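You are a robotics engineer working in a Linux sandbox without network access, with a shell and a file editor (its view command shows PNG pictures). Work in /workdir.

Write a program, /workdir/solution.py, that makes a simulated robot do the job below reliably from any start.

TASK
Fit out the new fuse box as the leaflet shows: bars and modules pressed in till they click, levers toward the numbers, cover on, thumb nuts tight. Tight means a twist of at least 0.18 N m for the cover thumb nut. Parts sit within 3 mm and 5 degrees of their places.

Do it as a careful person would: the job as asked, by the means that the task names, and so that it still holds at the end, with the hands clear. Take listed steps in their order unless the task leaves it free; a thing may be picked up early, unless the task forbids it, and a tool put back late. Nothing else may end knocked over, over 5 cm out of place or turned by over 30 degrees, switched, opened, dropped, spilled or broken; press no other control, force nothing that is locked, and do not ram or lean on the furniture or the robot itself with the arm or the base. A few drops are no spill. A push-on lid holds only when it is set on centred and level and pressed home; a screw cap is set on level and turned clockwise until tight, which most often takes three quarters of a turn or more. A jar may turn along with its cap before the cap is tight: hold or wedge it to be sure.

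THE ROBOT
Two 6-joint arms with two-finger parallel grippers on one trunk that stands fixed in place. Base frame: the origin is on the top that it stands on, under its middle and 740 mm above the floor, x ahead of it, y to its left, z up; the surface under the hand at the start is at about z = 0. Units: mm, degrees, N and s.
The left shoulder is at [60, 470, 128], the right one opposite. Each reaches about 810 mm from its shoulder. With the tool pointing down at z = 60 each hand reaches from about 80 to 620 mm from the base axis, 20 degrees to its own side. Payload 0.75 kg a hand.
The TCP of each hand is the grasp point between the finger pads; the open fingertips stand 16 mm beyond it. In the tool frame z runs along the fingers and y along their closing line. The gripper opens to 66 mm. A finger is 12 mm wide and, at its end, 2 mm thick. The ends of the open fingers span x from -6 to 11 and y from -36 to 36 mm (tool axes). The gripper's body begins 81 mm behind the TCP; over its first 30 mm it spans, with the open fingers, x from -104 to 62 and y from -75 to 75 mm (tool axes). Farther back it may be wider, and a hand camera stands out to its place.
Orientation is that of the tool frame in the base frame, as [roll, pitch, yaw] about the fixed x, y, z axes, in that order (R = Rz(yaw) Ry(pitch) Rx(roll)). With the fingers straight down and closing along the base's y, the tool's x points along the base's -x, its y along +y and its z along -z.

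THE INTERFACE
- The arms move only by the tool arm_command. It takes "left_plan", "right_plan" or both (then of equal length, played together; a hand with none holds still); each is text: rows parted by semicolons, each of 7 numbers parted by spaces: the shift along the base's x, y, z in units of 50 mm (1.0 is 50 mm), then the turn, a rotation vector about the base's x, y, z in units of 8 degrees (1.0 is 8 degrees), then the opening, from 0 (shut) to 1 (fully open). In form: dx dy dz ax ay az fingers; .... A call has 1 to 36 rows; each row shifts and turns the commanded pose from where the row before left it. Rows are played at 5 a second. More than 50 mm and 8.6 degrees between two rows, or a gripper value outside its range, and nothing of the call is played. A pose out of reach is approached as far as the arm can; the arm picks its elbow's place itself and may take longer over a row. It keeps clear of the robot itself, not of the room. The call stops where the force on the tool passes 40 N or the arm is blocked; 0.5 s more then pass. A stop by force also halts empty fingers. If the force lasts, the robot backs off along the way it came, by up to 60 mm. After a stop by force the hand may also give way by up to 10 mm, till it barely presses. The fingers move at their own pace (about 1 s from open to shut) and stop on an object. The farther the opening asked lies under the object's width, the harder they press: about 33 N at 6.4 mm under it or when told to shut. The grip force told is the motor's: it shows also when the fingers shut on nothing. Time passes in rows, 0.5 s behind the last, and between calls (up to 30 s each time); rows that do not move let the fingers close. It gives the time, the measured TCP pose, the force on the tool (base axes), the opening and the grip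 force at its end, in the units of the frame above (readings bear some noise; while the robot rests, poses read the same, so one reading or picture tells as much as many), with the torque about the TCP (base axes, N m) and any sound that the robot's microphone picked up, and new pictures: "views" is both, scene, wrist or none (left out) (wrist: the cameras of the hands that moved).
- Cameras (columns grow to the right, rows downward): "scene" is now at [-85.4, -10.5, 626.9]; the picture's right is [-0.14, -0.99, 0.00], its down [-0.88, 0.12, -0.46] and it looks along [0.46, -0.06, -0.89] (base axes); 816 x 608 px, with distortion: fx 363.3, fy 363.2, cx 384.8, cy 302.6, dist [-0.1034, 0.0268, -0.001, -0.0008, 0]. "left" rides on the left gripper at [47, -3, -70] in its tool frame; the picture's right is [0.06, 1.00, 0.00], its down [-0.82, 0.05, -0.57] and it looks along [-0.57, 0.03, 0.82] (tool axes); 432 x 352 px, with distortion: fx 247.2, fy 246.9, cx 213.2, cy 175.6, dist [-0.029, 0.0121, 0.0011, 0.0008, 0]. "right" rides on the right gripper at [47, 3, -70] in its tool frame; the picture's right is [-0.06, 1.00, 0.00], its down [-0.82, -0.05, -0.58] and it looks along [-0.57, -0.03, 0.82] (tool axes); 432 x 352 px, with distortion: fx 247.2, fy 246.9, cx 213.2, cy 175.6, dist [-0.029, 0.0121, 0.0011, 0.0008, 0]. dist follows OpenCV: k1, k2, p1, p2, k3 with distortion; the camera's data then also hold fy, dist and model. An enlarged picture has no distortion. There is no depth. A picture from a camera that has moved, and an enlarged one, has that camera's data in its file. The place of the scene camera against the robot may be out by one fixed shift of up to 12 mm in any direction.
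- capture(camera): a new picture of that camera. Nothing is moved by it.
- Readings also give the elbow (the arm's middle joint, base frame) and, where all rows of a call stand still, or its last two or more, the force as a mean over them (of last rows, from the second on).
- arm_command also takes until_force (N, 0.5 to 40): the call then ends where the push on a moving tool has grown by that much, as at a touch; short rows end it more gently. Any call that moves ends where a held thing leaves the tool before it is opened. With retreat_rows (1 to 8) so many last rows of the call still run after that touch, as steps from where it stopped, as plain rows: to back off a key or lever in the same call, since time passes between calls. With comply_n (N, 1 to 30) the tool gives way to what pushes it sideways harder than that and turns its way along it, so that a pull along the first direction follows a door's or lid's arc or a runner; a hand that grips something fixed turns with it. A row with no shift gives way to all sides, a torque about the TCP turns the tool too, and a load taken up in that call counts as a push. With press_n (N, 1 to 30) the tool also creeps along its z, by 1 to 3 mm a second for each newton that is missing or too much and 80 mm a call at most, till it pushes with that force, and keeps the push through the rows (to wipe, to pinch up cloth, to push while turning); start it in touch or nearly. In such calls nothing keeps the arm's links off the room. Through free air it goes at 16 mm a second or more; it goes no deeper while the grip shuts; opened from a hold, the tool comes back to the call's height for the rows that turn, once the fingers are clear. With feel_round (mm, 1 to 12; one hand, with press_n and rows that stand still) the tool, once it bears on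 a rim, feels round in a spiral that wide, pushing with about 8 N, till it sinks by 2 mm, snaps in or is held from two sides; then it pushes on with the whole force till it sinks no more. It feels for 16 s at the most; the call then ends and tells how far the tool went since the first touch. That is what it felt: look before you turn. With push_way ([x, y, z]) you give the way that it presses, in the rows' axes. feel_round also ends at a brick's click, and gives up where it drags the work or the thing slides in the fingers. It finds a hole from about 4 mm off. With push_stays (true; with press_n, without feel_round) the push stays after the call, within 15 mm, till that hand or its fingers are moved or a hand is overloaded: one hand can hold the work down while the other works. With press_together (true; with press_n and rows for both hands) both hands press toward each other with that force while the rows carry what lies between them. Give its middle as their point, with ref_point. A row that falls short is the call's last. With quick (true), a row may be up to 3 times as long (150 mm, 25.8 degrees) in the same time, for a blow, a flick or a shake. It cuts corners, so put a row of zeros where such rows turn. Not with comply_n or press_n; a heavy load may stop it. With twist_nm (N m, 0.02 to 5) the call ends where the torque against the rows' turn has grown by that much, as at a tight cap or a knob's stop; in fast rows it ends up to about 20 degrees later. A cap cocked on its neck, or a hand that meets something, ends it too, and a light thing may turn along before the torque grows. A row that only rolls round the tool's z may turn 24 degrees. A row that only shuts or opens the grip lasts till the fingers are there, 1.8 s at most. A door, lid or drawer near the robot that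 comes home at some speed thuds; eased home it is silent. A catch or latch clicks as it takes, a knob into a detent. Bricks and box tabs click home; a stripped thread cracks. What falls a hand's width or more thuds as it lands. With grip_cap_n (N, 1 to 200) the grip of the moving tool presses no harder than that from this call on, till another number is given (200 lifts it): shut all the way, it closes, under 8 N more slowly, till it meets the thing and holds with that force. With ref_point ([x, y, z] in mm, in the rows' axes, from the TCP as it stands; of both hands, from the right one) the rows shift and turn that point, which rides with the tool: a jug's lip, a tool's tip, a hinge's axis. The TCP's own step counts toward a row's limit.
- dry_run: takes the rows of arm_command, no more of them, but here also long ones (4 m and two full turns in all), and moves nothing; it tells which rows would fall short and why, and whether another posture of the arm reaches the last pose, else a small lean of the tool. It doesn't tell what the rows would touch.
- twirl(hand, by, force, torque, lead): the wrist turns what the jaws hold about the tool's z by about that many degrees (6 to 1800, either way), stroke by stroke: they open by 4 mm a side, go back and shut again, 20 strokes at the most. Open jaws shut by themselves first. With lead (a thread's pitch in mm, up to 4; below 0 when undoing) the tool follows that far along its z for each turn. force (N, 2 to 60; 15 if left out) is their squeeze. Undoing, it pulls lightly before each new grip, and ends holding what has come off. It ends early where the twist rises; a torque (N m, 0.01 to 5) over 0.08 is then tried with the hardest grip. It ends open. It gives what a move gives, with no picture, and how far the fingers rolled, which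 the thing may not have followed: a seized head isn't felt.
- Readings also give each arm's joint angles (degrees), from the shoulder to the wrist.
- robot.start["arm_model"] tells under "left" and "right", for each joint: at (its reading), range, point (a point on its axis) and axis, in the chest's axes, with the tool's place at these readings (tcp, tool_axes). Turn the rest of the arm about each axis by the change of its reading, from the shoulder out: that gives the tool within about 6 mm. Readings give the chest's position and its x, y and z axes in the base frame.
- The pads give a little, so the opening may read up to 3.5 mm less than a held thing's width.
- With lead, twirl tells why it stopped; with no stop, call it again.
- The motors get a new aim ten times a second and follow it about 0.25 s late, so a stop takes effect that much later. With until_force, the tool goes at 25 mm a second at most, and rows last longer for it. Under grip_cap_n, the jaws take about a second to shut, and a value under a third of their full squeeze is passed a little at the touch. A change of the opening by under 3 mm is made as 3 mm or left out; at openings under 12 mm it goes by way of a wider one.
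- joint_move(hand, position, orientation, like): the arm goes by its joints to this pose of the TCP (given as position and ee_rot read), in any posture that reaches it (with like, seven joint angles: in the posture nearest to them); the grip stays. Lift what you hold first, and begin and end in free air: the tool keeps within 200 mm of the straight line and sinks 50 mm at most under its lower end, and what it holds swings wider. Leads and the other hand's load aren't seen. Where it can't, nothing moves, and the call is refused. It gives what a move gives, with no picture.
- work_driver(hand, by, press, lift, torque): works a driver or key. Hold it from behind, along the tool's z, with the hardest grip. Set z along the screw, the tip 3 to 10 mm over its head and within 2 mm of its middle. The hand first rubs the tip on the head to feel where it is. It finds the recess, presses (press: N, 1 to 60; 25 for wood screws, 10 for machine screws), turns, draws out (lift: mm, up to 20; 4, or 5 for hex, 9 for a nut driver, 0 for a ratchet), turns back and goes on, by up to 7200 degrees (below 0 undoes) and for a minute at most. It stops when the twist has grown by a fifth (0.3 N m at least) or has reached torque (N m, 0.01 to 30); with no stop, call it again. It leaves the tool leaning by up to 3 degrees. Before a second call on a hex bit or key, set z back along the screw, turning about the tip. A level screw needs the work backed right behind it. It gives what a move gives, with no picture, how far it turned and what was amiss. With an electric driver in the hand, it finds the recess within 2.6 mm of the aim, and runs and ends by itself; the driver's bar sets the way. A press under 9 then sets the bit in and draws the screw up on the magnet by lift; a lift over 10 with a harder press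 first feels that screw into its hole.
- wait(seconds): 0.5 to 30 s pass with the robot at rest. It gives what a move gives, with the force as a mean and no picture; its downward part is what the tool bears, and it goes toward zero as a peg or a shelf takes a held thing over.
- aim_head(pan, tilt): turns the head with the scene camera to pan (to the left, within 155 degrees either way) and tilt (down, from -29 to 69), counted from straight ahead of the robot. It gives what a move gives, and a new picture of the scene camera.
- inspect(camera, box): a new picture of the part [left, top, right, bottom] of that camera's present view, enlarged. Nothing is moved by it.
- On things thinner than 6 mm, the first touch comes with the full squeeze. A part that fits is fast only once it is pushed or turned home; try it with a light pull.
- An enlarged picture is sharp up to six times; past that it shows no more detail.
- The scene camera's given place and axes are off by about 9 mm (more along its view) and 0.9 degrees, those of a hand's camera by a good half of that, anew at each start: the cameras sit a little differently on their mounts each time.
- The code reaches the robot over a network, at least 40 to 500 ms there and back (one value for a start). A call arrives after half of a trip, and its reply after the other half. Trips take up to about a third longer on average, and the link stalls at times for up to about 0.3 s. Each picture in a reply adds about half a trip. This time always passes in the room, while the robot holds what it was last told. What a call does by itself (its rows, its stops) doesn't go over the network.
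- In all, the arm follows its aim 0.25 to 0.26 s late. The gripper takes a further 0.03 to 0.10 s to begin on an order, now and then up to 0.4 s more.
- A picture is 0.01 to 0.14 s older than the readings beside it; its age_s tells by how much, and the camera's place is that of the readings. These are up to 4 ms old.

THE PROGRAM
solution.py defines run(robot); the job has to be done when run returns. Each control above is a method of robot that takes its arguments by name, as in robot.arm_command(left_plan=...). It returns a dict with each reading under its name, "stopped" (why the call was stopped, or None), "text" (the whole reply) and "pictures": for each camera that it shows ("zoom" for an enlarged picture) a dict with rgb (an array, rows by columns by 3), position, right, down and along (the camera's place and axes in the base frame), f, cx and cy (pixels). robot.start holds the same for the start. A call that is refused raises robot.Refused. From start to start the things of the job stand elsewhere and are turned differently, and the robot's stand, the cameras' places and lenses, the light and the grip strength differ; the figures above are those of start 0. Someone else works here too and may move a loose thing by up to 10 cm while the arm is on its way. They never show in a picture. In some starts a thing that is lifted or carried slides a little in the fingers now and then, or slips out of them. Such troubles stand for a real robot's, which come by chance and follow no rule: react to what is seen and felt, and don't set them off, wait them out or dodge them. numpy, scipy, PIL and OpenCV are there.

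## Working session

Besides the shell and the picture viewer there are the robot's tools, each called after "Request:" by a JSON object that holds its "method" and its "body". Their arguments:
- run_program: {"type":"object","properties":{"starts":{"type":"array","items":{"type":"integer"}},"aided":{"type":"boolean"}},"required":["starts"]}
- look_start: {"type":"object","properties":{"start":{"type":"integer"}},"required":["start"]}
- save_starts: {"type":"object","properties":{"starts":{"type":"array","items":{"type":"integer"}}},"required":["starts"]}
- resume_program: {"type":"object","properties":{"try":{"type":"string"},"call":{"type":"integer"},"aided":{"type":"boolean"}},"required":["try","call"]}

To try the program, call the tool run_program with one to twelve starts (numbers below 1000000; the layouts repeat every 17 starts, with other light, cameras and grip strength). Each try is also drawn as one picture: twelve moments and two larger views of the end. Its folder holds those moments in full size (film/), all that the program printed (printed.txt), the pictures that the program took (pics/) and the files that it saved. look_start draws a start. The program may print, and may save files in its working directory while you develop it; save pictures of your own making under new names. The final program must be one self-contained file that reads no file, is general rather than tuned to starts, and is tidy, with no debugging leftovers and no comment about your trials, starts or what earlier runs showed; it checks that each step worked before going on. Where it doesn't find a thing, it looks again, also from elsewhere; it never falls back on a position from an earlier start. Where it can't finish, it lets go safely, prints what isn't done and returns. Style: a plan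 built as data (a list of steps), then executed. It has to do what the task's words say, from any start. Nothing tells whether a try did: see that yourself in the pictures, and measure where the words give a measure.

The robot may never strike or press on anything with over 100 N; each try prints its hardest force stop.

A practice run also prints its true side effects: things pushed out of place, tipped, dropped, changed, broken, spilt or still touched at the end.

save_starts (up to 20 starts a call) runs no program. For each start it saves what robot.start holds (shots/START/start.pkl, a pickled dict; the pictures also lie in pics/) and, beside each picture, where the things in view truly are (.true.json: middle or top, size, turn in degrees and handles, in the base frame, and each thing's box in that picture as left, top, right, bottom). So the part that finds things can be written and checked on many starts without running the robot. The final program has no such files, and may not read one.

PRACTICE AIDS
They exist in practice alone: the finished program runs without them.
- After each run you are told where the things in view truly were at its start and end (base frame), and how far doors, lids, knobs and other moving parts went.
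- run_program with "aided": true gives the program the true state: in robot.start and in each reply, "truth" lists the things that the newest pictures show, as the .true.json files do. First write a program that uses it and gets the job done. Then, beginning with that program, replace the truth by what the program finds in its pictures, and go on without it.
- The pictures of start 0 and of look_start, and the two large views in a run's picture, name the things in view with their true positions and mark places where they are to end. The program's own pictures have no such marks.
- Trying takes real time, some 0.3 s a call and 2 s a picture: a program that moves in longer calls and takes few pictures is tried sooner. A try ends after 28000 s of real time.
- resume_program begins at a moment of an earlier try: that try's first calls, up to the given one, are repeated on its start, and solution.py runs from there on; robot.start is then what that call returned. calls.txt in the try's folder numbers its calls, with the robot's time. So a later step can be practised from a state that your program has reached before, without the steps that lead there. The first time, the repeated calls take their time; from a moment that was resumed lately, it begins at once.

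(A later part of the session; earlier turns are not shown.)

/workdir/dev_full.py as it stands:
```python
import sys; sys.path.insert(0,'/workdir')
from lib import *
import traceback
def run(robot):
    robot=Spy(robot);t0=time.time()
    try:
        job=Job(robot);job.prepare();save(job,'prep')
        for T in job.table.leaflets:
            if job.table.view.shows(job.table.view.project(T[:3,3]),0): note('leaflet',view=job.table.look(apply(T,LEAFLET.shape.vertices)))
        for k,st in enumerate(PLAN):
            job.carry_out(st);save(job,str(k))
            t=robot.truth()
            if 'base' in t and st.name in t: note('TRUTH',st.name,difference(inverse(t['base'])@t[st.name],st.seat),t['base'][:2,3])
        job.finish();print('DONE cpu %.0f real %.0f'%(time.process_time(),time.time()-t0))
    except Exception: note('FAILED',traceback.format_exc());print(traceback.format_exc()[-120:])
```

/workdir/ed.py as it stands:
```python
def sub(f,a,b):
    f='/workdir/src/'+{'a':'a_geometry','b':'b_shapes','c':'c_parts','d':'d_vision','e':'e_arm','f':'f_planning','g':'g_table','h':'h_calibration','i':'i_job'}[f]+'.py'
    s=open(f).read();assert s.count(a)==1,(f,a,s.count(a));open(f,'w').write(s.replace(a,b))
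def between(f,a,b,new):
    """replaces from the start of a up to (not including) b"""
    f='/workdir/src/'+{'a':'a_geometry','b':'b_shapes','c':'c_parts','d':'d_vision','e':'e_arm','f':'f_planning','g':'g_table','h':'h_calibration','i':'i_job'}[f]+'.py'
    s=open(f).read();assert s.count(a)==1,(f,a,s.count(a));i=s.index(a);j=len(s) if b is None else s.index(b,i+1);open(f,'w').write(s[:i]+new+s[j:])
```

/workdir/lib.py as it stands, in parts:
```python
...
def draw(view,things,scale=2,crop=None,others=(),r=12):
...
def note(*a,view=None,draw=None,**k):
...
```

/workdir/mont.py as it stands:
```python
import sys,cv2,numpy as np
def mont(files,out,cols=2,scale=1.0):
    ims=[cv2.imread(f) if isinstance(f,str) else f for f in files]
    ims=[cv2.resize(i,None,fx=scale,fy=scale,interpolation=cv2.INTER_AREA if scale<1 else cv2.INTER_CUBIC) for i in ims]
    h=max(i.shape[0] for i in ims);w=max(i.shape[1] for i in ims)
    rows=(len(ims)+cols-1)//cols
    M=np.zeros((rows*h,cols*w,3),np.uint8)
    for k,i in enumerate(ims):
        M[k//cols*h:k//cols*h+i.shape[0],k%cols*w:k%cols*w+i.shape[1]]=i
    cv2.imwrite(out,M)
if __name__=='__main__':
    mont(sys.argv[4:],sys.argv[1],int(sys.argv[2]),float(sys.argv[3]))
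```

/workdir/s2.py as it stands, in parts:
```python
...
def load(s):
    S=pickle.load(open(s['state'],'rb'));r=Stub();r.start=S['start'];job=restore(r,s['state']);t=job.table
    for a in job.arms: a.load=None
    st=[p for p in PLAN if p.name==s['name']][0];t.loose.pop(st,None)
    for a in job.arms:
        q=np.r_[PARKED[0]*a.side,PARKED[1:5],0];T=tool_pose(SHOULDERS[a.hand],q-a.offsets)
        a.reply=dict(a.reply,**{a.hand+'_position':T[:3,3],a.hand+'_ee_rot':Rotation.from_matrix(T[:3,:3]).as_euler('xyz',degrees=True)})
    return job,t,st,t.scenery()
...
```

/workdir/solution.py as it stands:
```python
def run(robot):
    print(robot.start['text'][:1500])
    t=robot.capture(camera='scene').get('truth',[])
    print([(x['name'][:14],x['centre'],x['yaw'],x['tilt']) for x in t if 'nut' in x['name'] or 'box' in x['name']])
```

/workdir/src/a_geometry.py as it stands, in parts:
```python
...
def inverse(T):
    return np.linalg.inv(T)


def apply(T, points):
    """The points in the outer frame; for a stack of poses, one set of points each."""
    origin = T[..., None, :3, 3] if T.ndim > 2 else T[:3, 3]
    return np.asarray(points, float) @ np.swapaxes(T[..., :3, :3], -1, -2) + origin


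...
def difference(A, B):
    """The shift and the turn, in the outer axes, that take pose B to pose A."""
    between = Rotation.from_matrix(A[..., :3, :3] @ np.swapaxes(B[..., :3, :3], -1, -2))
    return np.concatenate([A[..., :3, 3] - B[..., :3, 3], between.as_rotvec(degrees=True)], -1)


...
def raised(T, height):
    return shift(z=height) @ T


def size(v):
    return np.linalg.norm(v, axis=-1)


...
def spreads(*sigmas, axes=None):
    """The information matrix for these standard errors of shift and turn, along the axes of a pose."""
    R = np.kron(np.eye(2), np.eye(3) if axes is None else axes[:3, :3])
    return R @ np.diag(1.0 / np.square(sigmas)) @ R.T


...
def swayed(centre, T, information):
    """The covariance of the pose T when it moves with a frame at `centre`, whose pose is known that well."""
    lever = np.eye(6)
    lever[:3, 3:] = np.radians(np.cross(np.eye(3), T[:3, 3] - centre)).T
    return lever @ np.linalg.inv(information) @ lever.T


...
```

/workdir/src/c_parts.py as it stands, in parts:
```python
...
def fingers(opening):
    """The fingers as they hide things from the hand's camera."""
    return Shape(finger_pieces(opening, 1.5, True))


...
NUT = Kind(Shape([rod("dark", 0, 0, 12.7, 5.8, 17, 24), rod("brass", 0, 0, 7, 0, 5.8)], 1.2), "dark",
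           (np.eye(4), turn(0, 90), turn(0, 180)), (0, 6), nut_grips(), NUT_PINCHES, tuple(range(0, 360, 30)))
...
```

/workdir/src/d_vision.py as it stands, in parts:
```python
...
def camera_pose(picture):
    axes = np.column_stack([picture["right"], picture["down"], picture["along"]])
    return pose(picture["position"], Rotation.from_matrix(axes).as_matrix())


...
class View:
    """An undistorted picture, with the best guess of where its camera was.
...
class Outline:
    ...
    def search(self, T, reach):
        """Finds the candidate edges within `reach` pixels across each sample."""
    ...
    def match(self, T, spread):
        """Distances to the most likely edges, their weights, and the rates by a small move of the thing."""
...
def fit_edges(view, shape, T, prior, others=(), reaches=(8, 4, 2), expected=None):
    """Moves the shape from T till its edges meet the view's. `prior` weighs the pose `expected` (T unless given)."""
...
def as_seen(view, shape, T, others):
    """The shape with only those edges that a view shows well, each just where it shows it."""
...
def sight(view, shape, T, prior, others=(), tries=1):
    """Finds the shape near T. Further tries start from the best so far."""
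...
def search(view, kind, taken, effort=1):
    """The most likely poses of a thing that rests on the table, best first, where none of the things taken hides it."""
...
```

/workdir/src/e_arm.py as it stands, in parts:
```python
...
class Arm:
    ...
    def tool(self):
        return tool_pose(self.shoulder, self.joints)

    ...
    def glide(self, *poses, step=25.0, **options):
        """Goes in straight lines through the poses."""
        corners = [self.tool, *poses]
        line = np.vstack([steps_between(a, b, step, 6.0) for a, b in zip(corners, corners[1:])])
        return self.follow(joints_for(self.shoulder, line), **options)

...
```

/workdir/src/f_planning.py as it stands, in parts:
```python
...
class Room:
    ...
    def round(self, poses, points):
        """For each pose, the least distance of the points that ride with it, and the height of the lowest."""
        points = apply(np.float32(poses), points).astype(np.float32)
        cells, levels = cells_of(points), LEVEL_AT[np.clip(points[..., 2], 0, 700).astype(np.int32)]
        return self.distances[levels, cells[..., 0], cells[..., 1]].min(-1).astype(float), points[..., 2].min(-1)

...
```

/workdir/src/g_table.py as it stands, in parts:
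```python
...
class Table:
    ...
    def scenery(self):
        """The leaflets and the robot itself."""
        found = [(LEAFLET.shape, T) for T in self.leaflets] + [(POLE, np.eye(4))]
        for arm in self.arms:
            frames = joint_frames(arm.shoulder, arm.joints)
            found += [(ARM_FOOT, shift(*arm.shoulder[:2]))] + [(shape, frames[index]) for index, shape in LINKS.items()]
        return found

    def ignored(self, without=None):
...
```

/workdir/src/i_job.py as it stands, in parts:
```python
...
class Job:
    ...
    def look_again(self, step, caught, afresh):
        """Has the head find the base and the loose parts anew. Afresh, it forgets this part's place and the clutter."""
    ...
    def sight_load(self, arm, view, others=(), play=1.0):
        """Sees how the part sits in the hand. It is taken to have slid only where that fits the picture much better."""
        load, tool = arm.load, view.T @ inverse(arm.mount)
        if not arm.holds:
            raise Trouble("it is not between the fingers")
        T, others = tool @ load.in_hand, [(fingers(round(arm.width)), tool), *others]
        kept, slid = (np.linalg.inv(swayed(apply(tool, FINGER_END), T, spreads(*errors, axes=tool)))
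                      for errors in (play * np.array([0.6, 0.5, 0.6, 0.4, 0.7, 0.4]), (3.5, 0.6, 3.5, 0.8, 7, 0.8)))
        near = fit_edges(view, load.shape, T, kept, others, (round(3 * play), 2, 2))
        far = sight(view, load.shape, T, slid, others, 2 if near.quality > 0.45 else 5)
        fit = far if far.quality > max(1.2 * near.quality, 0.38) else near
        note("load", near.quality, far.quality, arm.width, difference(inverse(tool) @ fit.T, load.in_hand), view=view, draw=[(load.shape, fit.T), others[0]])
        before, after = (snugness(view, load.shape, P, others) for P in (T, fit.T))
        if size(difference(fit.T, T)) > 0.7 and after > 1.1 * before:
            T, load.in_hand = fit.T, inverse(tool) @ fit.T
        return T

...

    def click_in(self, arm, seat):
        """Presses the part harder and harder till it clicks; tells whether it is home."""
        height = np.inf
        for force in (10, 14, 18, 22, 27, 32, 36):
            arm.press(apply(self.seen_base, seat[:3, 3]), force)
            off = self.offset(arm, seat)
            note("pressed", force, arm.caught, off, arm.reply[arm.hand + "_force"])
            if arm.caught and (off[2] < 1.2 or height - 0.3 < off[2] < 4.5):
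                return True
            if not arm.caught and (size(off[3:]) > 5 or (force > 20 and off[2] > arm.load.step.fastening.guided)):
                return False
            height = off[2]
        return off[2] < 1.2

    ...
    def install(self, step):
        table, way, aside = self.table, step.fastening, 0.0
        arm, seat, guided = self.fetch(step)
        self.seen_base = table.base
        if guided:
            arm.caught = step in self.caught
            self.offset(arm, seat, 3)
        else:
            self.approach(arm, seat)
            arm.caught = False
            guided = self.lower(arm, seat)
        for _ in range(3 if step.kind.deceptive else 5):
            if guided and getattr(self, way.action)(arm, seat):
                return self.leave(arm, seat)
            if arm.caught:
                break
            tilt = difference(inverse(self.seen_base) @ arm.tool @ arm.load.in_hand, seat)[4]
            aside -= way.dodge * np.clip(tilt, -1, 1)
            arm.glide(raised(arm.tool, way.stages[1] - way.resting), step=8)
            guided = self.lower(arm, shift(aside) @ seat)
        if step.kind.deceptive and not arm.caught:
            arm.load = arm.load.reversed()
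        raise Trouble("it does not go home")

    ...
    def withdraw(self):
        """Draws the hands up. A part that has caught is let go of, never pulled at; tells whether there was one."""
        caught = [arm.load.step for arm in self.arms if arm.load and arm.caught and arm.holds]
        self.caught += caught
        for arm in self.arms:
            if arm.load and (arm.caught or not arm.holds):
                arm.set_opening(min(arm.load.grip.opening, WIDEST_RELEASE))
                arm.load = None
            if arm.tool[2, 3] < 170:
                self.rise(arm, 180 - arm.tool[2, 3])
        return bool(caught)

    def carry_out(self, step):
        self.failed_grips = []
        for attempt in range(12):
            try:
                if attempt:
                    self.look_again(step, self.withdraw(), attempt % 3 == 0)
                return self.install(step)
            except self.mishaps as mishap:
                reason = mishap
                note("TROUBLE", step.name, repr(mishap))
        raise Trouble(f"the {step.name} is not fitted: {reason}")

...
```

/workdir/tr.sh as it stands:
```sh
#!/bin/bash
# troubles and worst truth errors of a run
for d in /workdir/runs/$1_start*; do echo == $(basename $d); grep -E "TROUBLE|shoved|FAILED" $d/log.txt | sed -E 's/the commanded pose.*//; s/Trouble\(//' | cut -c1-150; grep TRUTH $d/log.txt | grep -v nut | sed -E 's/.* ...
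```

```bash
cd /workdir && cat > v2.py <<'E'
from lib import *
import json
S=pickle.load(open('runs/041_start143/state_3.pkl','rb'))
def pic(run,n):
    j=json.load(open(f'runs/{run}/pics/{n:03d}_zoom.json'));j={k:np.array(v) for k,v in j.items()};j['rgb']=cv2.imread(f'runs/{run}/pics/{n:03d}_zoom.png')[:,:,::-1].copy();return View(j,camera_pose(j))
if __name__=='__main__':
  ims=[]
  mount=S['arms'][1]['mount'];g=[g for g in NUT.grips if g.seat_cost==0][0]
  for run,ns in (('045_start153',(1048,1050,1052,1054,1056,1058)),('045_start155',(1035,1037,1039,1041,1043,1045,1048))):
    v=pic(run,ns[0]);tool=v.T@inverse(mount);sh=NUT.shape;oth=[(fingers(24),tool)]
    T=sight(v,sh,tool@inverse(g.T),spreads(2.5,2.5,1.5,1,1,0.2,axes=tool),oth,3).T;ih=inverse(tool)@T;seen=as_seen(v,sh,T,oth)
    for n in ns[1:]:
        v=pic(run,n);tool=v.T@inverse(mount);oth=[(fingers(24),tool)];T=tool@ih
        kept, slid = (np.linalg.inv(swayed(apply(tool, FINGER_END), T, spreads(*errors, axes=tool))) for errors in (np.array([0.6, 0.5, 0.6, 0.4, 0.7, 0.4]), (3.5, 0.6, 3.5, 0.8, 7, 0.8)))
        near=fit_edges(v,seen,T,kept,oth,(3,2,2))
        for k in range(3 if n==ns[-1] else 1):
            far=sight(v,seen,T,slid,oth,2 if near.quality>0.45 else 5)
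            q=[fit_edges(v,sh,P,spreads(.5,.5,.5,.5,.5,.5),oth,(2,2)).quality for P in (near.T,far.T)]
            print(n,'%.2f %.2f'%(near.quality,far.quality),difference(inverse(tool)@near.T,ih),difference(inverse(tool)@far.T,ih),np.round(q,2))
    ims+=[draw(v,[(sh,P)],5,40,oth,r=20) for P in (T,near.T,far.T)]
  mont(ims,'view/a.png',3,1)
E
python v2.py
```

```text
1050 0.73 0.53 [-0.19 -0.05  0.16 -0.21 -0.47  0.  ] [ -2.     0.02  -3.01  -0.29 -21.45   0.  ] [0.5  0.53]
1052 0.74 0.56 [-0.37 -0.05  0.44  0.01 -0.81  0.04] [ -2.17   0.07  -2.65  -0.22 -21.31   0.12] [0.53 0.55]
1054 0.72 0.55 [-0.22 -0.02  0.3   0.01 -0.56  0.03] [ -1.98   0.12  -2.57   0.01 -20.4    0.37] [0.52 0.52]
1056 0.74 0.58 [-0.26 -0.02  0.32  0.08 -0.62  0.02] [ -2.22   0.13  -1.99   0.29 -19.44   0.45] [0.54 0.54]
1058 0.38 0.42 [-0.9   0.36  0.13  0.2   0.62 -0.01] [ -1.88  -0.09  -1.3   -0.25 -14.64  -0.07] [0.54 0.47]
1058 0.38 0.44 [-0.9   0.36  0.13  0.2   0.62 -0.01] [ -4.81  -0.15  -0.73   0.01 -23.12  -0.09] [0.54 0.54]
1058 0.38 0.41 [-0.9   0.36  0.13  0.2   0.62 -0.01] [ -4.09   0.46  -2.96   0.29 -25.14   0.37] [0.54 0.55]
1037 0.25 0.53 [ 0.02 -0.07  0.72  0.1   0.94 -0.04] [ -0.57   0.49 -18.27   0.53 -20.78   0.39] [0.25 0.53]
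1039 0.22 0.58 [ 0.12 -0.08 -0.55  0.03  0.03 -0.01] [ -0.78   0.71 -18.32  -0.34 -21.35   0.1 ] [0.23 0.55]
1041 0.25 0.56 [-0.24 -0.03 -0.27 -0.02 -0.57  0.  ] [ -0.67   0.45 -18.41   0.51 -21.36   0.07] [0.24 0.55]
1043 0.23 0.55 [-0.56 -0.01  0.1   0.09 -0.56  0.04] [ -0.55   0.53 -18.49   0.31 -21.15   0.1 ] [0.23 0.54]
1045 0.25 0.53 [ 0.16  0.18 -0.48 -0.18 -0.12 -0.  ] [  2.14   0.55 -17.04  -0.88  -0.63  -0.34] [0.26 0.53]
1048 0.25 0.54 [-0.25 -0.32  0.38  0.15 -0.67  0.01] [ -0.19   0.7  -19.03  -0.31 -23.38  -0.21] [0.25 0.52]
1048 0.25 0.52 [-0.25 -0.32  0.38  0.15 -0.67  0.01] [ -0.13   0.51 -18.75   0.16 -22.45   0.09] [0.25 0.53]
1048 0.25 0.51 [-0.25 -0.32  0.38  0.15 -0.67  0.01] [  2.21   0.27 -16.38  -0.43   0.09   0.06] [0.25 0.5 ]
```

View /workdir/view/a.png

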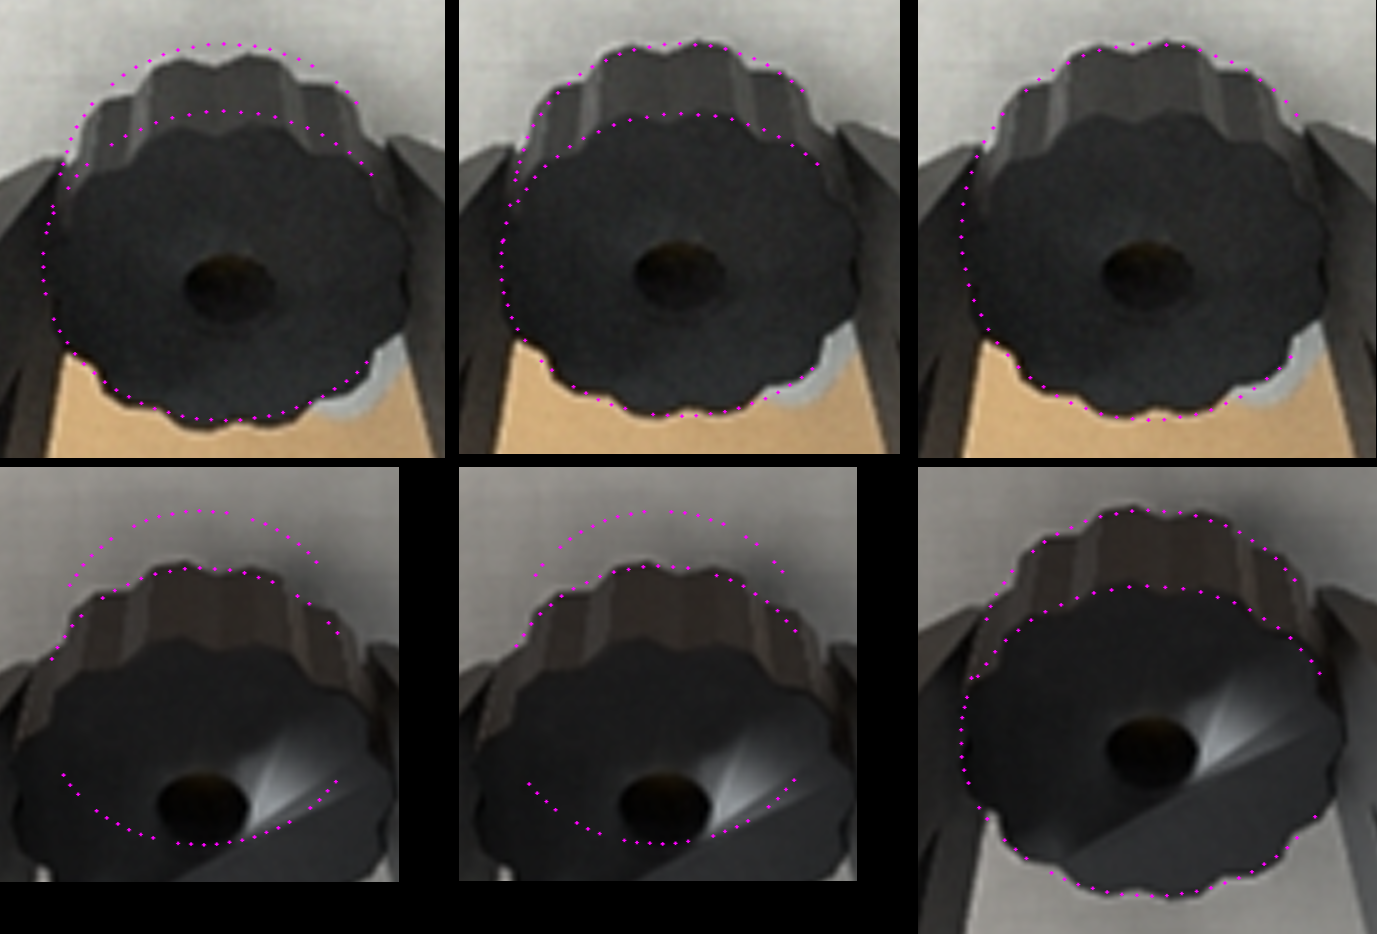

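```bash
cd /workdir && sed -i 's/T=sight(v,sh,tool@inverse(g.T),spreads(2.5,2.5,1.5,1,1,0.2,axes=tool),oth,3).T/T=sight(v,sh,tool@inverse(g.T),spreads(4,2.5,3.5,1,1,0.2,axes=tool),oth,8).T;print(difference(inverse(tool)@T,inverse(g.T)))/' v2.py && python v2.py | tail -9
```

```text
[  0.74   0.71 -14.85  -0.26  -0.39  -0.  ]
1037 0.73 0.63 [0.04 0.02 0.15 0.09 0.95 0.01] [ -2.43   0.08  -1.2    0.48 -18.7    0.18] [0.51 0.52]
1039 0.75 0.65 [-0.21  0.02  0.19 -0.06 -0.27  0.01] [ -2.38   0.08  -1.2    0.61 -18.18   0.15] [0.53 0.53]
1041 0.74 0.64 [-0.17  0.03  0.19 -0.04 -0.21  0.01] [ -2.4    0.11  -1.15   0.58 -18.24   0.11] [0.53 0.53]
1043 0.74 0.63 [-0.13  0.02  0.18 -0.03 -0.05  0.02] [ -2.35   0.09  -1.15   0.66 -18.12   0.14] [0.52 0.51]
1045 0.74 0.64 [ 0.03  0.04  0.03 -0.03  0.07  0.02] [ -2.14  -0.02  -1.29   1.15 -17.77   0.19] [0.53 0.52]
1048 0.48 0.51 [ 0.01 -0.12  0.64 -0.18  0.69 -0.21] [ -2.06   0.44  -1.78   0.1  -20.96   0.19] [0.49 0.54]
1048 0.48 0.52 [ 0.01 -0.12  0.64 -0.18  0.69 -0.21] [ -2.06   0.43  -1.72   0.33 -20.81   0.31] [0.49 0.53]
1048 0.48 0.50 [ 0.01 -0.12  0.64 -0.18  0.69 -0.21] [ -2.18   0.37  -1.76   0.38 -21.34   0.17] [0.49 0.52]
```

```bash
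cd /workdir && cat > v3.py <<'E'
# force after lifts with a load in free air
from lib import *
import re
vals=[]
for d in sorted(glob.glob('runs/039_*')+glob.glob('runs/04[01]_*')):
    blocks=re.split(r'\n(?=c\d+ )',open(d+'/replies.txt').read());prev={}
    for b in blocks:
        m=re.match(r"c(\d+) arm_command \{'(left|right)_plan': (\d+)",b)
        if not m: continue
        h=m[2];g=lambda k: np.array(eval(re.search(h+'_'+k+r': (.*)',b)[1]))
        p,f=g('position'),g('force')
        if h in prev:
            dp=p-prev[h]
            if dp[2]>3 and size(dp[:2])<6 and g('finger_force')>10: vals.append((f[2],dp[2],p[2],int(m[3]),d[5:],int(m[1])))
        prev[h]=p
v=np.array([x[:4] for x in vals]);print(len(v))
for lo,hi in ((3,16),(16,200)):
    s=(v[:,1]>lo)&(v[:,1]<hi);print(lo,hi,s.sum(),np.percentile(v[s,0],[0,1,5,50,95,100]))
print(sorted(vals)[:8])
E
python v3.py
```

```text
356
3 16 7 [-3.4  -3.38 -3.31 -3.   -1.82 -1.7 ]
16 200 349 [-5.4  -4.81 -4.2  -2.6  -1.3   0.  ]
[(np.float64(-5.4), np.float64(78.0), np.float64(109.1), 4, '041_start145', 420), (np.float64(-5.2), np.float64(83.2), np.float64(116.0), 4, '041_start143', 305), (np.float64(-5.0), np.float64(27.5), np.float64(129.0), 4, '041_start144', 702), (np.float64(-5.0), np.float64(82.7), np.float64(114.5), 4, '041_start143', 220), (np.float64(-4.6), np.float64(79.6), np.float64(103.5), 4, '040_start136', 437), (np.float64(-4.6), np.float64(80.8), np.float64(141.5), 4, '041_start142', 722), (np.float64(-4.5), np.float64(18.600000000000023), np.float64(178.3), 1, '040_start138', 344), (np.float64(-4.5), np.float64(83.3), np.float64(113.0), 4, '039_start133', 305)]
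```

```bash
cd /workdir && python - <<'E'
from ed import *
sub('i','''        fit = far if far.quality > max(1.2 * near.quality, 0.38) else near
''','''        fit = far if far.quality > max(1.2 * near.quality, 0.38) else near
        if fit is far and load.step.kind is NUT:  # only its flutes may have turned, so the plain shape has to agree
            plain = [fit_edges(view, NUT.shape, P, kept, others, (2, 2)).quality for P in (near.T, far.T)]
            fit = far if plain[1] > 1.3 * plain[0] else near
''')
sub('i','''    def click_in(self, arm, seat):''','''    def lift_off(self, arm):
        """Lifts the part a little. A nut that pulls back has been taken by the thread, and is eased down again."""
        step, before = arm.load.step, arm.tool
        reply = arm.glide(raised(before, step.fastening.stages[1] - step.fastening.resting + 1), step=8, touching=True)
        note("lifted", reply[arm.hand + "_force"], arm.tool[2, 3] - before[2, 3], reply["stopped"])
        if step.kind is NUT and reply[arm.hand + "_force"][2] < -6.5:
            arm.caught = True
            arm.glide(before, step=8, touching=True)

    def click_in(self, arm, seat):''')
sub('i','''            if arm.caught:
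                break
            tilt = difference(inverse(self.seen_base) @ arm.tool @ arm.load.in_hand, seat)[4]
            aside -= way.dodge * np.clip(tilt, -1, 1)
            arm.glide(raised(arm.tool, way.stages[1] - way.resting), step=8)
''','''            tilt = difference(inverse(self.seen_base) @ arm.tool @ arm.load.in_hand, seat)[4]
            aside -= way.dodge * np.clip(tilt, -1, 1)
            if not arm.caught:
                self.lift_off(arm)
            if arm.caught:
                break
''')
sub('i','''        caught = [arm.load.step for arm in self.arms if arm.load and arm.caught and arm.holds]
''','''        for arm in self.arms:
            if arm.load and arm.load.step.kind is NUT and not arm.caught:
                self.lift_off(arm)
        caught = [arm.load.step for arm in self.arms if arm.load and arm.caught and arm.holds]
''')
sub('i','''                if attempt:
                    self.look_again(step, self.withdraw(), attempt % 3 == 0)
''','''                if attempt:
                    caught, afresh = self.withdraw(), attempt % 3 == 0
                    if afresh or not any(arm.load and arm.load.askew for arm in self.arms):  # else it is set down first
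                        self.look_again(step, caught, afresh)
''')
E
grep -n "cover" runs/039_start141/log.txt | head -3; for d in runs/039_* runs/040_* runs/041_*; do echo -n "$(basename $d): "; awk '/leg cover/{n=1} /leg first thumb/{n=0} n&&/ lowered /{c++} n&&/ leg /{g=g" "$6$7" "$8} END{print c, g}' $d/log.txt; done; sed -n '/^def cover_pieces/,/^def /p' src/c_parts.py; grep -n "STUD_\|POST_TOP" src/c_parts.py | head
```

```text
506:506 c619 t797 leg cover left 1 1.11 True False [205.4  67.7  30.2] [0. 0. 1.]
507:507 c622 t807 loose cover 0.54 0.54 0.99 [-5.   0.4 -2.3  0.2 -0.  -0.2]
509:509 c624 t809 loose cover 0.54 0.55 0.96 [-0.5 -0.6 -0.1  0.1  0.1 -0.2]
039_start133: 1  left0 1.56
039_start134: 4  left0 3.44
039_start135: 1  left4 5.41
039_start141: 4  left1 1.11
039_start147: 1  left1 1.70
040_start136: 1  left4 4.70
040_start137: 1  right1 5.57
040_start138: 1  left0 1.78
040_start139: 1  left3 4.97
040_start140: 1  right3 4.92
041_start142: 1  left1 13.44 right0 1.73
041_start143: 1  left0 1.57
041_start144: 2  left0 1.13
041_start145: 1  left1 1.99
041_start146: 3  right7 8.94
def cover_pieces():
    return [*frame("white", 0, 0, (121, 86), (118, 83), 0, 41), *frame("white", 0, 0, (121, 86), (91, 23.5), 41, 44),
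            block("slate", -45, 45, -59.7, -44, 44, 61.2),
            *(rod("dark", side * STUD_X, STUD_Y, 4, 44, 44.2, 12) for side in SIDES)]


def finger_pieces(opening, padding=0.0, whole=False):
8:SLOT_PITCH, STUD_X, STUD_Y, HOLDER_X, HOLDER_Y = 18.0, 98.0, -60.0, 46.0, 61.6
9:FLOOR, RAIL_TOP, BLADE_TOP, HOLDER_FLOOR, HOLDER_TOP, POST_TOP, STUD_TOP = 23.3, 29.0, 32.8, 35.5, 41.0, 71.2, 81.0
24:                   rod("white", side * 104, 60, 6, FLOOR, POST_TOP),
25:                   rod("white", side * STUD_X, STUD_Y, 7, FLOOR, POST_TOP),
26:                   rod("brass", side * STUD_X, STUD_Y, 2.9, POST_TOP, STUD_TOP, 12)]
53:            *(rod("dark", side * STUD_X, STUD_Y, 4, 44, 44.2, 12) for side in SIDES)]
296:    Step("cover", COVER, shift(0, 0, POST_TOP - 41), LAY_ON),
297:    Step("first thumb nut", NUT, shift(-STUD_X, STUD_Y, POST_TOP + 3), SCREW_ON),
298:    Step("second thumb nut", NUT, shift(STUD_X, STUD_Y, POST_TOP + 3), SCREW_ON),
```

```bash
cd /workdir && cp dev_full.py solution.py && python -c "
from lib import *
print(len(PLAN))"
```

```text
13
```

Request:
{"method": "run_program", "body": {"starts": [153,155], "aided": true}}

```text
start 153: the program ran to its end; ended at 1485 s after 1061 calls; force stops 0; side effects: none; picture: runs/048_start153/film.png
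truly, at the start (base frame, mm): fuse box base middle [234.0, -80.0, 42.0], turned -91.0 degrees; fuse box cover middle [150.0, 215.0, 31.0], turned -86.0 degrees; neutral terminal bar middle [395.0, -48.0, 7.0], turned 124.0 degrees; earth terminal bar middle [473.0, 334.0, 7.0], turned 86.0 degrees; main switch middle [304.0, -294.0, 18.0], turned 148.0 degrees; earth leakage switch middle [391.0, -489.0, 18.0], turned 101.0 degrees; circuit breaker middle [97.0, -312.0, 37.0], turned -114.0 degrees; circuit breaker middle [200.0, -252.0, 37.0], turned -87.0 degrees; circuit breaker middle [236.0, -506.0, 37.0], turned -88.0 degrees; circuit breaker middle [197.0, -334.0, 37.0], turned -69.0 degrees; circuit breaker middle [297.0, -389.0, 37.0], turned -91.0 degrees; blank module middle [450.0, -374.0, 9.0], turned 148.0 degrees; cover thumb nut middle [350.0, 102.0, 9.0], turned 132.0 degrees; cover thumb nut middle [393.0, -138.0, 9.0], turned 147.0 degrees; fuse box leaflet middle [539.0, -55.0, 133.0], turned -90.0 degrees; line cleat middle [320.0, 375.0, 13.0], turned -84.0 degrees
truly, at the end (base frame, mm): fuse box base middle [233.0, -80.0, 42.0], turned -90.0 degrees; fuse box cover middle [233.0, -81.0, 62.0], turned -90.0 degrees; neutral terminal bar middle [294.0, -35.0, 48.0], turned -90.0 degrees; earth terminal bar middle [294.0, -127.0, 48.0], turned 90.0 degrees; main switch middle [233.0, -9.0, 61.0], turned -90.0 degrees; earth leakage switch middle [233.0, -45.0, 61.0], turned -90.0 degrees; circuit breaker middle [233.0, -72.0, 61.0], turned -90.0 degrees; circuit breaker middle [233.0, -90.0, 61.0], turned -90.0 degrees; circuit breaker middle [233.0, -108.0, 61.0], turned -90.0 degrees; circuit breaker middle [233.0, -126.0, 61.0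], turned -90.0 degrees; circuit breaker middle [233.0, -144.0, 61.0], turned -90.0 degrees; blank module middle [233.0, -162.0, 57.0], turned -89.0 degrees; cover thumb nut middle [173.0, -178.0, 83.0], turned 107.0 degrees; cover thumb nut middle [173.0, 18.0, 83.0], turned 106.0 degrees; wing nut middle [390.0, 520.0, 11.0], turned -70.0 degrees; wing nut middle [330.0, 550.0, 11.0], turned -78.0 degrees
DONE cpu 157 real 2292

start 155: the program ran to its end; ended at 1914 s after 1126 calls; force stops 0; side effects: none; picture: runs/048_start155/film.png
truly, at the start (base frame, mm): fuse box base middle [246.0, -49.0, 42.0], turned -83.0 degrees; fuse box cover middle [236.0, 257.0, 31.0], turned 37.0 degrees; neutral terminal bar middle [472.0, 241.0, 7.0], turned -132.0 degrees; earth terminal bar middle [496.0, 314.0, 7.0], turned -5.0 degrees; main switch middle [455.0, -331.0, 18.0], turned -174.0 degrees; earth leakage switch middle [167.0, -260.0, 18.0], turned -3.0 degrees; circuit breaker middle [318.0, -323.0, 37.0], turned -113.0 degrees; circuit breaker middle [305.0, -234.0, 37.0], turned -96.0 degrees; circuit breaker middle [261.0, -467.0, 37.0], turned -75.0 degrees; circuit breaker middle [265.0, -275.0, 37.0], turned -90.0 degrees; circuit breaker middle [222.0, -405.0, 37.0], turned -79.0 degrees; blank module middle [380.0, -451.0, 9.0], turned 31.0 degrees; cover thumb nut middle [431.0, 91.0, 9.0], turned -120.0 degrees; cover thumb nut middle [395.0, 13.0, 9.0], turned 178.0 degrees; fuse box leaflet middle [578.0, -19.0, 133.0], turned -90.0 degrees; stripped gear middle [220.0, -560.0, 10.0], turned -90.0 degrees
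truly, at the end (base frame, mm): fuse box base middle [247.0, -49.0, 42.0], turned -83.0 degrees; fuse box cover middle [248.0, -50.0, 62.0], turned -83.0 degrees; neutral terminal bar middle [302.0, 5.0, 48.0], turned 97.0 degrees; earth terminal bar middle [314.0, -87.0, 48.0], turned 97.0 degrees; main switch middle [238.0, 23.0, 61.0], turned -83.0 degrees; earth leakage switch middle [243.0, -13.0, 61.0], turned -83.0 degrees; circuit breaker middle [246.0, -39.0, 61.0], turned -83.0 degrees; circuit breaker middle [249.0, -58.0, 61.0], turned -83.0 degrees; circuit breaker middle [251.0, -76.0, 61.0], turned -83.0 degrees; circuit breaker middle [253.0, -94.0, 61.0], turned -83.0 degrees; circuit breaker middle [256.0, -111.0, 62.0], turned -83.0 degrees; blank module middle [258.0, -130.0, 57.0], turned -83.0 degrees; cover thumb nut middle [200.0, -154.0, 83.0], turned 51.0 degrees; cover thumb nut middle [175.0, 41.0, 83.0], turned 80.0 degrees; wing nut middle [380.0, 525.0, 11.0], turned -98.0 degrees; wing nut middle [440.0, 570.0, 11.0], turned -70.0 degrees
DONE cpu 215 real 2800
```

```bash
cd /workdir; ./tr.sh 048; for s in 153 155; do echo == $s; awk '/leg cover/{n=1} /leg first thumb/{n=0} n' runs/048_start$s/log.txt | tr -s ' ' | cut -c1-130 | head -90; done; grep -h lifted runs/048_*/log.txt | head -20
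```

```text
== 048_start153
worst 1.1 0.8 0.8 11
== 048_start155
78 c149 t256 TROUBLE neutral bar 'the left arm was stopped (stopped in row 4 (left hand): the held thing left the tool; 
170 c268 t430 TROUBLE earth bar 'the left arm was stopped (stopped in row 4 (left hand): the held thing left the tool; 
399 c560 t863 TROUBLE yellow breaker 'the right arm was stopped (stopped in row 4 (right hand): the held thing left the tool; 
worst 1.5 1.3 1.7 11
== 153
569 c706 t823 leg cover left 4 4.70 True False [228.4 -81. 30.2] [0. 0. 1.]
570 c709 t832 rival 0.50 0.52 [ 0. -0. -0. -0. -0. 0.]
571 c709 t832 loose cover 0.50 [-0.2 0.4 -0.8 -0.3 -0.1 -0. ]
572 c710 t834 at 28 [ 2.1 -0.4 0.7 -0.1 -0.2 -0.3] [0.5, 0.6, 2.0]
573 c711 t834 loose cover 0.54 [ 0.1 -0.1 0.1 -0. 0.1 -0.1]
574 c713 t836 at 10 [ 0.7 -0.1 -0.3 -0.1 -0.2 -0.1] [-0.9, -0.2, 1.4]
575 c714 t836 loose cover 0.53 [-0. -0.2 -0.1 0.2 0.1 0.1]
576 c718 t841 at 0 [-0.2 -0.5 -0.1 0. 0.2 0. ] [-0.9, 0.0, -1.7]
577 c719 t841 loose cover 0.49 [ 0.1 -1.1 0.1 0.3 -0.2 0.2]
578 c719 t841 grip [-1. 0.6 0. -0.4 0.2 -0. ]
579 c721 t843 load 0.54 0.53 17.60 [-0. 0.3 1.3 0.2 0.2 0. ]
580 c723 t844 load 0.70 0.71 17.60 [-0.1 0.1 0.1 -0.1 -0.1 0. ]
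581 c725 t848 load 0.71 0.71 17.60 [ 0. 0. 0.2 -0.1 -0.1 -0.1]
582 c725 t848 base 0.44 [-0.3 0.8 0.1 -0.1 0.5 -0.3]
583 c725 t848 hover [ 1.1 0.5 70. 0.4 0.7 0.1]
584 c727 t850 load 0.69 0.69 17.60 [ 0.1 0. 0. -0. 0. -0. ]
585 c727 t850 base 0.39 [-0. -0.5 0.4 0.1 -0.3 0.5]
586 c727 t850 line 0.00 36 [-0.3 -1.1 -3.4 -0.3 0.1 -0.5]
587 c729 t852 load 0.72 0.72 17.60 [ 0.1 -0. 0. 0.1 0.1 0. ]
588 c729 t852 base 0.41 [ 1.3 0. -0.5 0.1 -0.5 0.5]
589 c729 t852 line 0.00 23 [-0.9 -1.5 -1.2 -0.5 -0.3 -0.8]
590 c731 t853 load 0.72 0.72 17.60 [ 0.1 -0. -0. 0.1 0.1 0. ]
591 c731 t853 base 0.40 [-0.3 0.2 0.3 0. 0.2 0.1]
592 c731 t853 line 0.00 23 [-0.3 -1.2 1.4 0.4 0.1 -0.3]
593 c733 t856 load 0.72 0.72 17.60 [ 0.9 -0.4 0.2 0.5 0.9 -0.1]
594 c733 t856 base 0.51 [-1.3 1. 0.7 0.2 0.2 -0.6]
595 c733 t856 lowered [ 2. 0.4 9.6 -0.1 -0.1 0.3] [0.0, 1.1, 0.2] False True
596 c734 t858 lifted [0.4, -0.2, -3.9] 30.42 None
597 c736 t859 load 0.72 0.72 17.60 [ 0.1 -0. 0. 0. 0. -0. ]
598 c736 t859 base 0.38 [ 0.2 -0.5 -0.6 0.1 0.1 0.2]
599 c736 t859 line 0.00 23 [ 0.6 0.1 7.4 0.2 -0.9 0.1]
600 c738 t860 load 0.71 0.72 17.60 [ 0.1 -0. 0. 0.1 0. 0. ]
601 c738 t860 base 0.38 [ 0.3 -0.2 0.2 -0.1 -0.1 -0.1]
602 c738 t860 line 0.00 23 [ 0.2 0.9 5. 0.2 -0.1 -0.1]
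603 c740 t862 load 0.71 0.71 17.60 [ 0.1 -0. 0. 0.1 0. 0. ]
604 c740 t862 base 0.45 [-0.2 0.2 0.2 -0.2 -0. 0. ]
605 c740 t862 line 0.00 23 [ 0.6 1. 2.8 0.2 0.1 -0.1]
606 c742 t865 load 0.72 0.73 17.60 [ 0.9 -0.3 0.1 0.3 0.8 -0.1]
607 c742 t865 base 0.52 [-0.7 0.1 0.3 0.2 0.1 -0.4]
608 c742 t865 lowered [ 1.7 0.6 10. -0. 0.1 0.6] [0.1, 2.5, -3.5] False True
609 c743 t866 lifted [0.2, -0.5, -3.8] 31.12 None
610 c745 t868 load 0.71 0.71 17.60 [-0. -0.1 0.1 0.1 0. 0. ]
611 c745 t868 base 0.39 [ 0.7 -0.3 -0.6 -0. -0. 0.4]
612 c745 t868 line 0.00 23 [ 3. -1. 8.7 -0.1 -0.4 -0. ]
613 c747 t869 load 0.71 0.71 17.60 [ 0.1 -0. 0. 0.1 0. 0. ]
614 c747 t869 base 0.36 [ 0.3 -0.2 -0.5 0.1 -0.1 0.1]
615 c747 t869 line 0.00 23 [ 2. 0.2 5.3 0.2 -0.4 -0.4]
616 c749 t871 load 0.73 0.73 17.60 [ 0.1 -0.1 0. 0.1 0.1 0.1]
617 c749 t871 base 0.45 [-0.1 0. 0.6 -0.2 0. -0.1]
618 c749 t871 line 0.00 23 [-0.6 -0. -1.8 0.2 0.1 0.1]
619 c751 t873 load 0.73 0.73 17.60 [-0.8 0.3 -0.1 -0.3 -0.7 0.2]
620 c751 t873 base 0.48 [-0.4 1.1 0.6 0.1 -0.2 -0.1]
621 c751 t873 lowered [ 4.7 1. 14.2 0.6 -1.9 -0.4] [-0.5, 2.0, -0.8] False True
622 c752 t875 lifted [-0.1, 0.2, -4.4] 29.82 None
623 c754 t876 load 0.72 0.72 17.60 [-0. 0.1 -0.1 -0.1 -0. -0. ]
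624 c754 t876 base 0.36 [ 0. -0.9 -0.7 0.1 0.3 0. ]
625 c754 t876 line 0.00 23 [ 0.6 0.7 8.4 0.6 -0.9 0. ]
626 c756 t878 load 0.71 0.71 17.60 [-0. 0.1 -0.1 -0.1 0. -0. ]
627 c756 t878 base 0.38 [ 0.2 -0.5 -0.4 -0. 0.2 0.2]
628 c756 t878 line 0.00 23 [-0.4 -1.1 4.4 0.3 -0.3 -0.2]
629 c758 t879 load 0.69 0.69 17.60 [ 0. 0.1 -0.1 -0.1 0. -0. ]
630 c758 t879 base 0.38 [ 0.2 0.5 0.8 -0.4 -0.4 0.1]
631 c758 t879 line 0.00 23 [ 0.3 0.5 0.4 -0.5 0.7 -0.1]
632 c760 t883 load 0.73 0.73 17.60 [ 1.1 -0.2 -0.3 0.1 1.1 -0.1]
633 c760 t883 base 0.51 [-0.2 -0.3 -0.3 0.2 -0.1 -0.3]
634 c760 t883 lowered [ 1.6 0.3 11.2 0.2 0.2 0.3] [-0.7, 2.5, -0.6] False True
635 c761 t884 lifted [-0.3, -0.1, -4.2] 29.82 None
636 c763 t886 load 0.72 0.72 17.60 [-0. -0. 0.1 0.1 -0. -0. ]
637 c763 t886 base 0.37 [ 0. 0.1 -0.2 0.2 0.3 0.1]
638 c763 t886 line 0.00 23 [ 3.5 1. 8.2 0.6 -0.7 -0.2]
639 c765 t887 load 0.72 0.72 17.60 [ 0. -0.1 0.1 0.1 0. 0. ]
640 c765 t887 base 0.40 [-0.1 -0.2 0.8 -0.5 -0.2 0.1]
641 c765 t887 line 0.00 23 [ 0. 0.9 0.8 -0.1 0.2 -0.1]
642 c767 t890 load 0.72 0.72 17.60 [ 0.1 -0.2 0.3 0.3 0.1 0. ]
643 c767 t890 base 0.48 [-0.1 0.7 -0.6 0.4 0.1 -0.5]
644 c767 t890 lowered [ 0.5 -0.2 3.8 0.3 -0.3 0.2] [0.7, -0.7, 0.2] False False
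645 c770 t893 load 0.69 0.70 17.60 [ 0.2 -0.3 0.3 0.3 0.1 -0. ]
646 c770 t893 base 0.47 [-0.5 0. 0.2 0.2 0. -0.2]
647 c770 t893 laid [ 0.7 0.3 0.2 0.3 -0.3 0.2]
648 c774 t896 base 0.48 [ 0.8 -0.8 -0.4 -0.1 0.1 0.4]
649 c774 t896 on seat cover 0.60 0.96 [-1.9 -0.8 0.7 0.2 -0.3 -0.3]
650 c775 t898 STATE 10 call 775
651 c776 t898 TRUTH cover [-1. -0. 0.8 0. 0. 0. ] [234. -80.]
== 155
649 c817 t1199 leg cover left 0 1.78 True False [249.8 -45.1 30.2] [0. 0. 1.]
650 c820 t1209 rival 0.49 0.48 [ 0. 0. -0. 0. -0. -0.]
651 c820 t1209 loose cover 0.49 [ 0.6 -0.8 -0.1 0.2 -0.1 -0. ]
652 c821 t1212 at 28 [ 0.2 -1.2 0.9 -0.1 0.1 -0.1] [-0.1, 0.1, 1.3]
653 c822 t1212 loose cover 0.48 [0.1 0.6 0.2 0.1 0.2 0.1]
654 c823 t1214 at 10 [ 0.4 -0.1 0.4 0.1 0.2 0.3] [-0.3, -0.8, 1.2]
655 c824 t1214 loose cover 0.48 [ 0.1 -0. -0.2 0.1 -0. -0.1]
656 c825 t1216 at 0 [ 0.3 -0.5 -0.1 0.1 -0.1 -0.2] [-0.2, -1.2, 0.6]
657 c826 t1216 loose cover 0.45 [ 0. 0.1 0.5 -0. 0. -0. ]
658 c826 t1216 grip [-0.2 1. -0.3 -0. 0.2 -0.1]
659 c828 t1218 load 0.48 0.48 17.60 [-0.2 0.2 -1.2 -0.1 0.1 0. ]
660 c830 t1220 load 0.71 0.71 17.60 [-0. -0. 0. 0. -0. 0.]
661 c832 t1226 load 0.63 0.60 17.60 [-0. -0. 0.1 0.2 0. -0. ]
662 c832 t1226 base 0.60 [-1.1 -0.4 -0.1 -0.1 0.4 0. ]
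663 c832 t1226 hover [-0.3 -0.4 69.8 -0.1 0.3 -0.3]
664 c834 t1229 load 0.59 0.59 17.60 [ 0.1 -0. 0.1 0.1 -0. -0.1]
665 c834 t1229 base 0.42 [-0.2 0.3 0.9 0.1 -0. -0.4]
666 c834 t1229 line 0.00 36 [-0.2 0.5 -1.9 -0.1 0.5 0.5]
667 c836 t1231 load 0.60 0.58 17.60 [-0. -0.1 0.1 0.3 0. -0. ]
668 c836 t1231 base 0.42 [-0.3 0.3 0.1 0.2 0.1 0.2]
669 c836 t1231 line 0.00 23 [-1.5 0.5 -1.9 0. 0. 0. ]
670 c838 t1233 load 0.59 0.59 17.60 [-0. -0.1 0.1 0.3 0.1 0. ]
671 c838 t1233 base 0.45 [ 0.6 0.5 -0.5 0.3 -0.2 0. ]
672 c838 t1233 line 0.00 23 [-0.3 -0.9 2. -0.2 -0.4 0.5]
673 c840 t1236 load 0.56 0.56 17.60 [-0.2 -0.3 0.4 0.5 -0.2 0.1]
674 c840 t1236 base 0.51 [ 0.3 -0.5 -0. -0.1 -0. -0.2]
675 c840 t1236 lowered [ 1.6 -0.3 0.4 -0.3 -0.3 0. ] [-0.8, -1.2, 2.5] False False
676 c843 t1240 load 0.57 0.58 17.60 [-0.3 0.1 -0.2 -0.1 -0.2 0. ]
677 c843 t1240 base 0.52 [-0.4 0.1 0.4 0.1 -0.1 -0.2]
678 c843 t1240 laid [ 1.7 -0.1 0.7 -0.4 -0.2 0.2]
679 c847 t1245 base 0.47 [ 0. -0.4 0.4 -0.3 0. 0.4]
680 c847 t1245 on seat cover 0.68 0.89 [ 0.6 0.3 -0.7 0.2 -0.6 0.1]
681 c848 t1247 STATE 10 call 848
682 c849 t1247 TRUTH cover [1.1 0.9 0.8 0. 0. 0. ] [246. -49.]
596 c734 t858 lifted [0.4, -0.2, -3.9] 30.42 None
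609 c743 t866 lifted [0.2, -0.5, -3.8] 31.12 None
622 c752 t875 lifted [-0.1, 0.2, -4.4] 29.82 None
635 c761 t884 lifted [-0.3, -0.1, -4.2] 29.82 None
```

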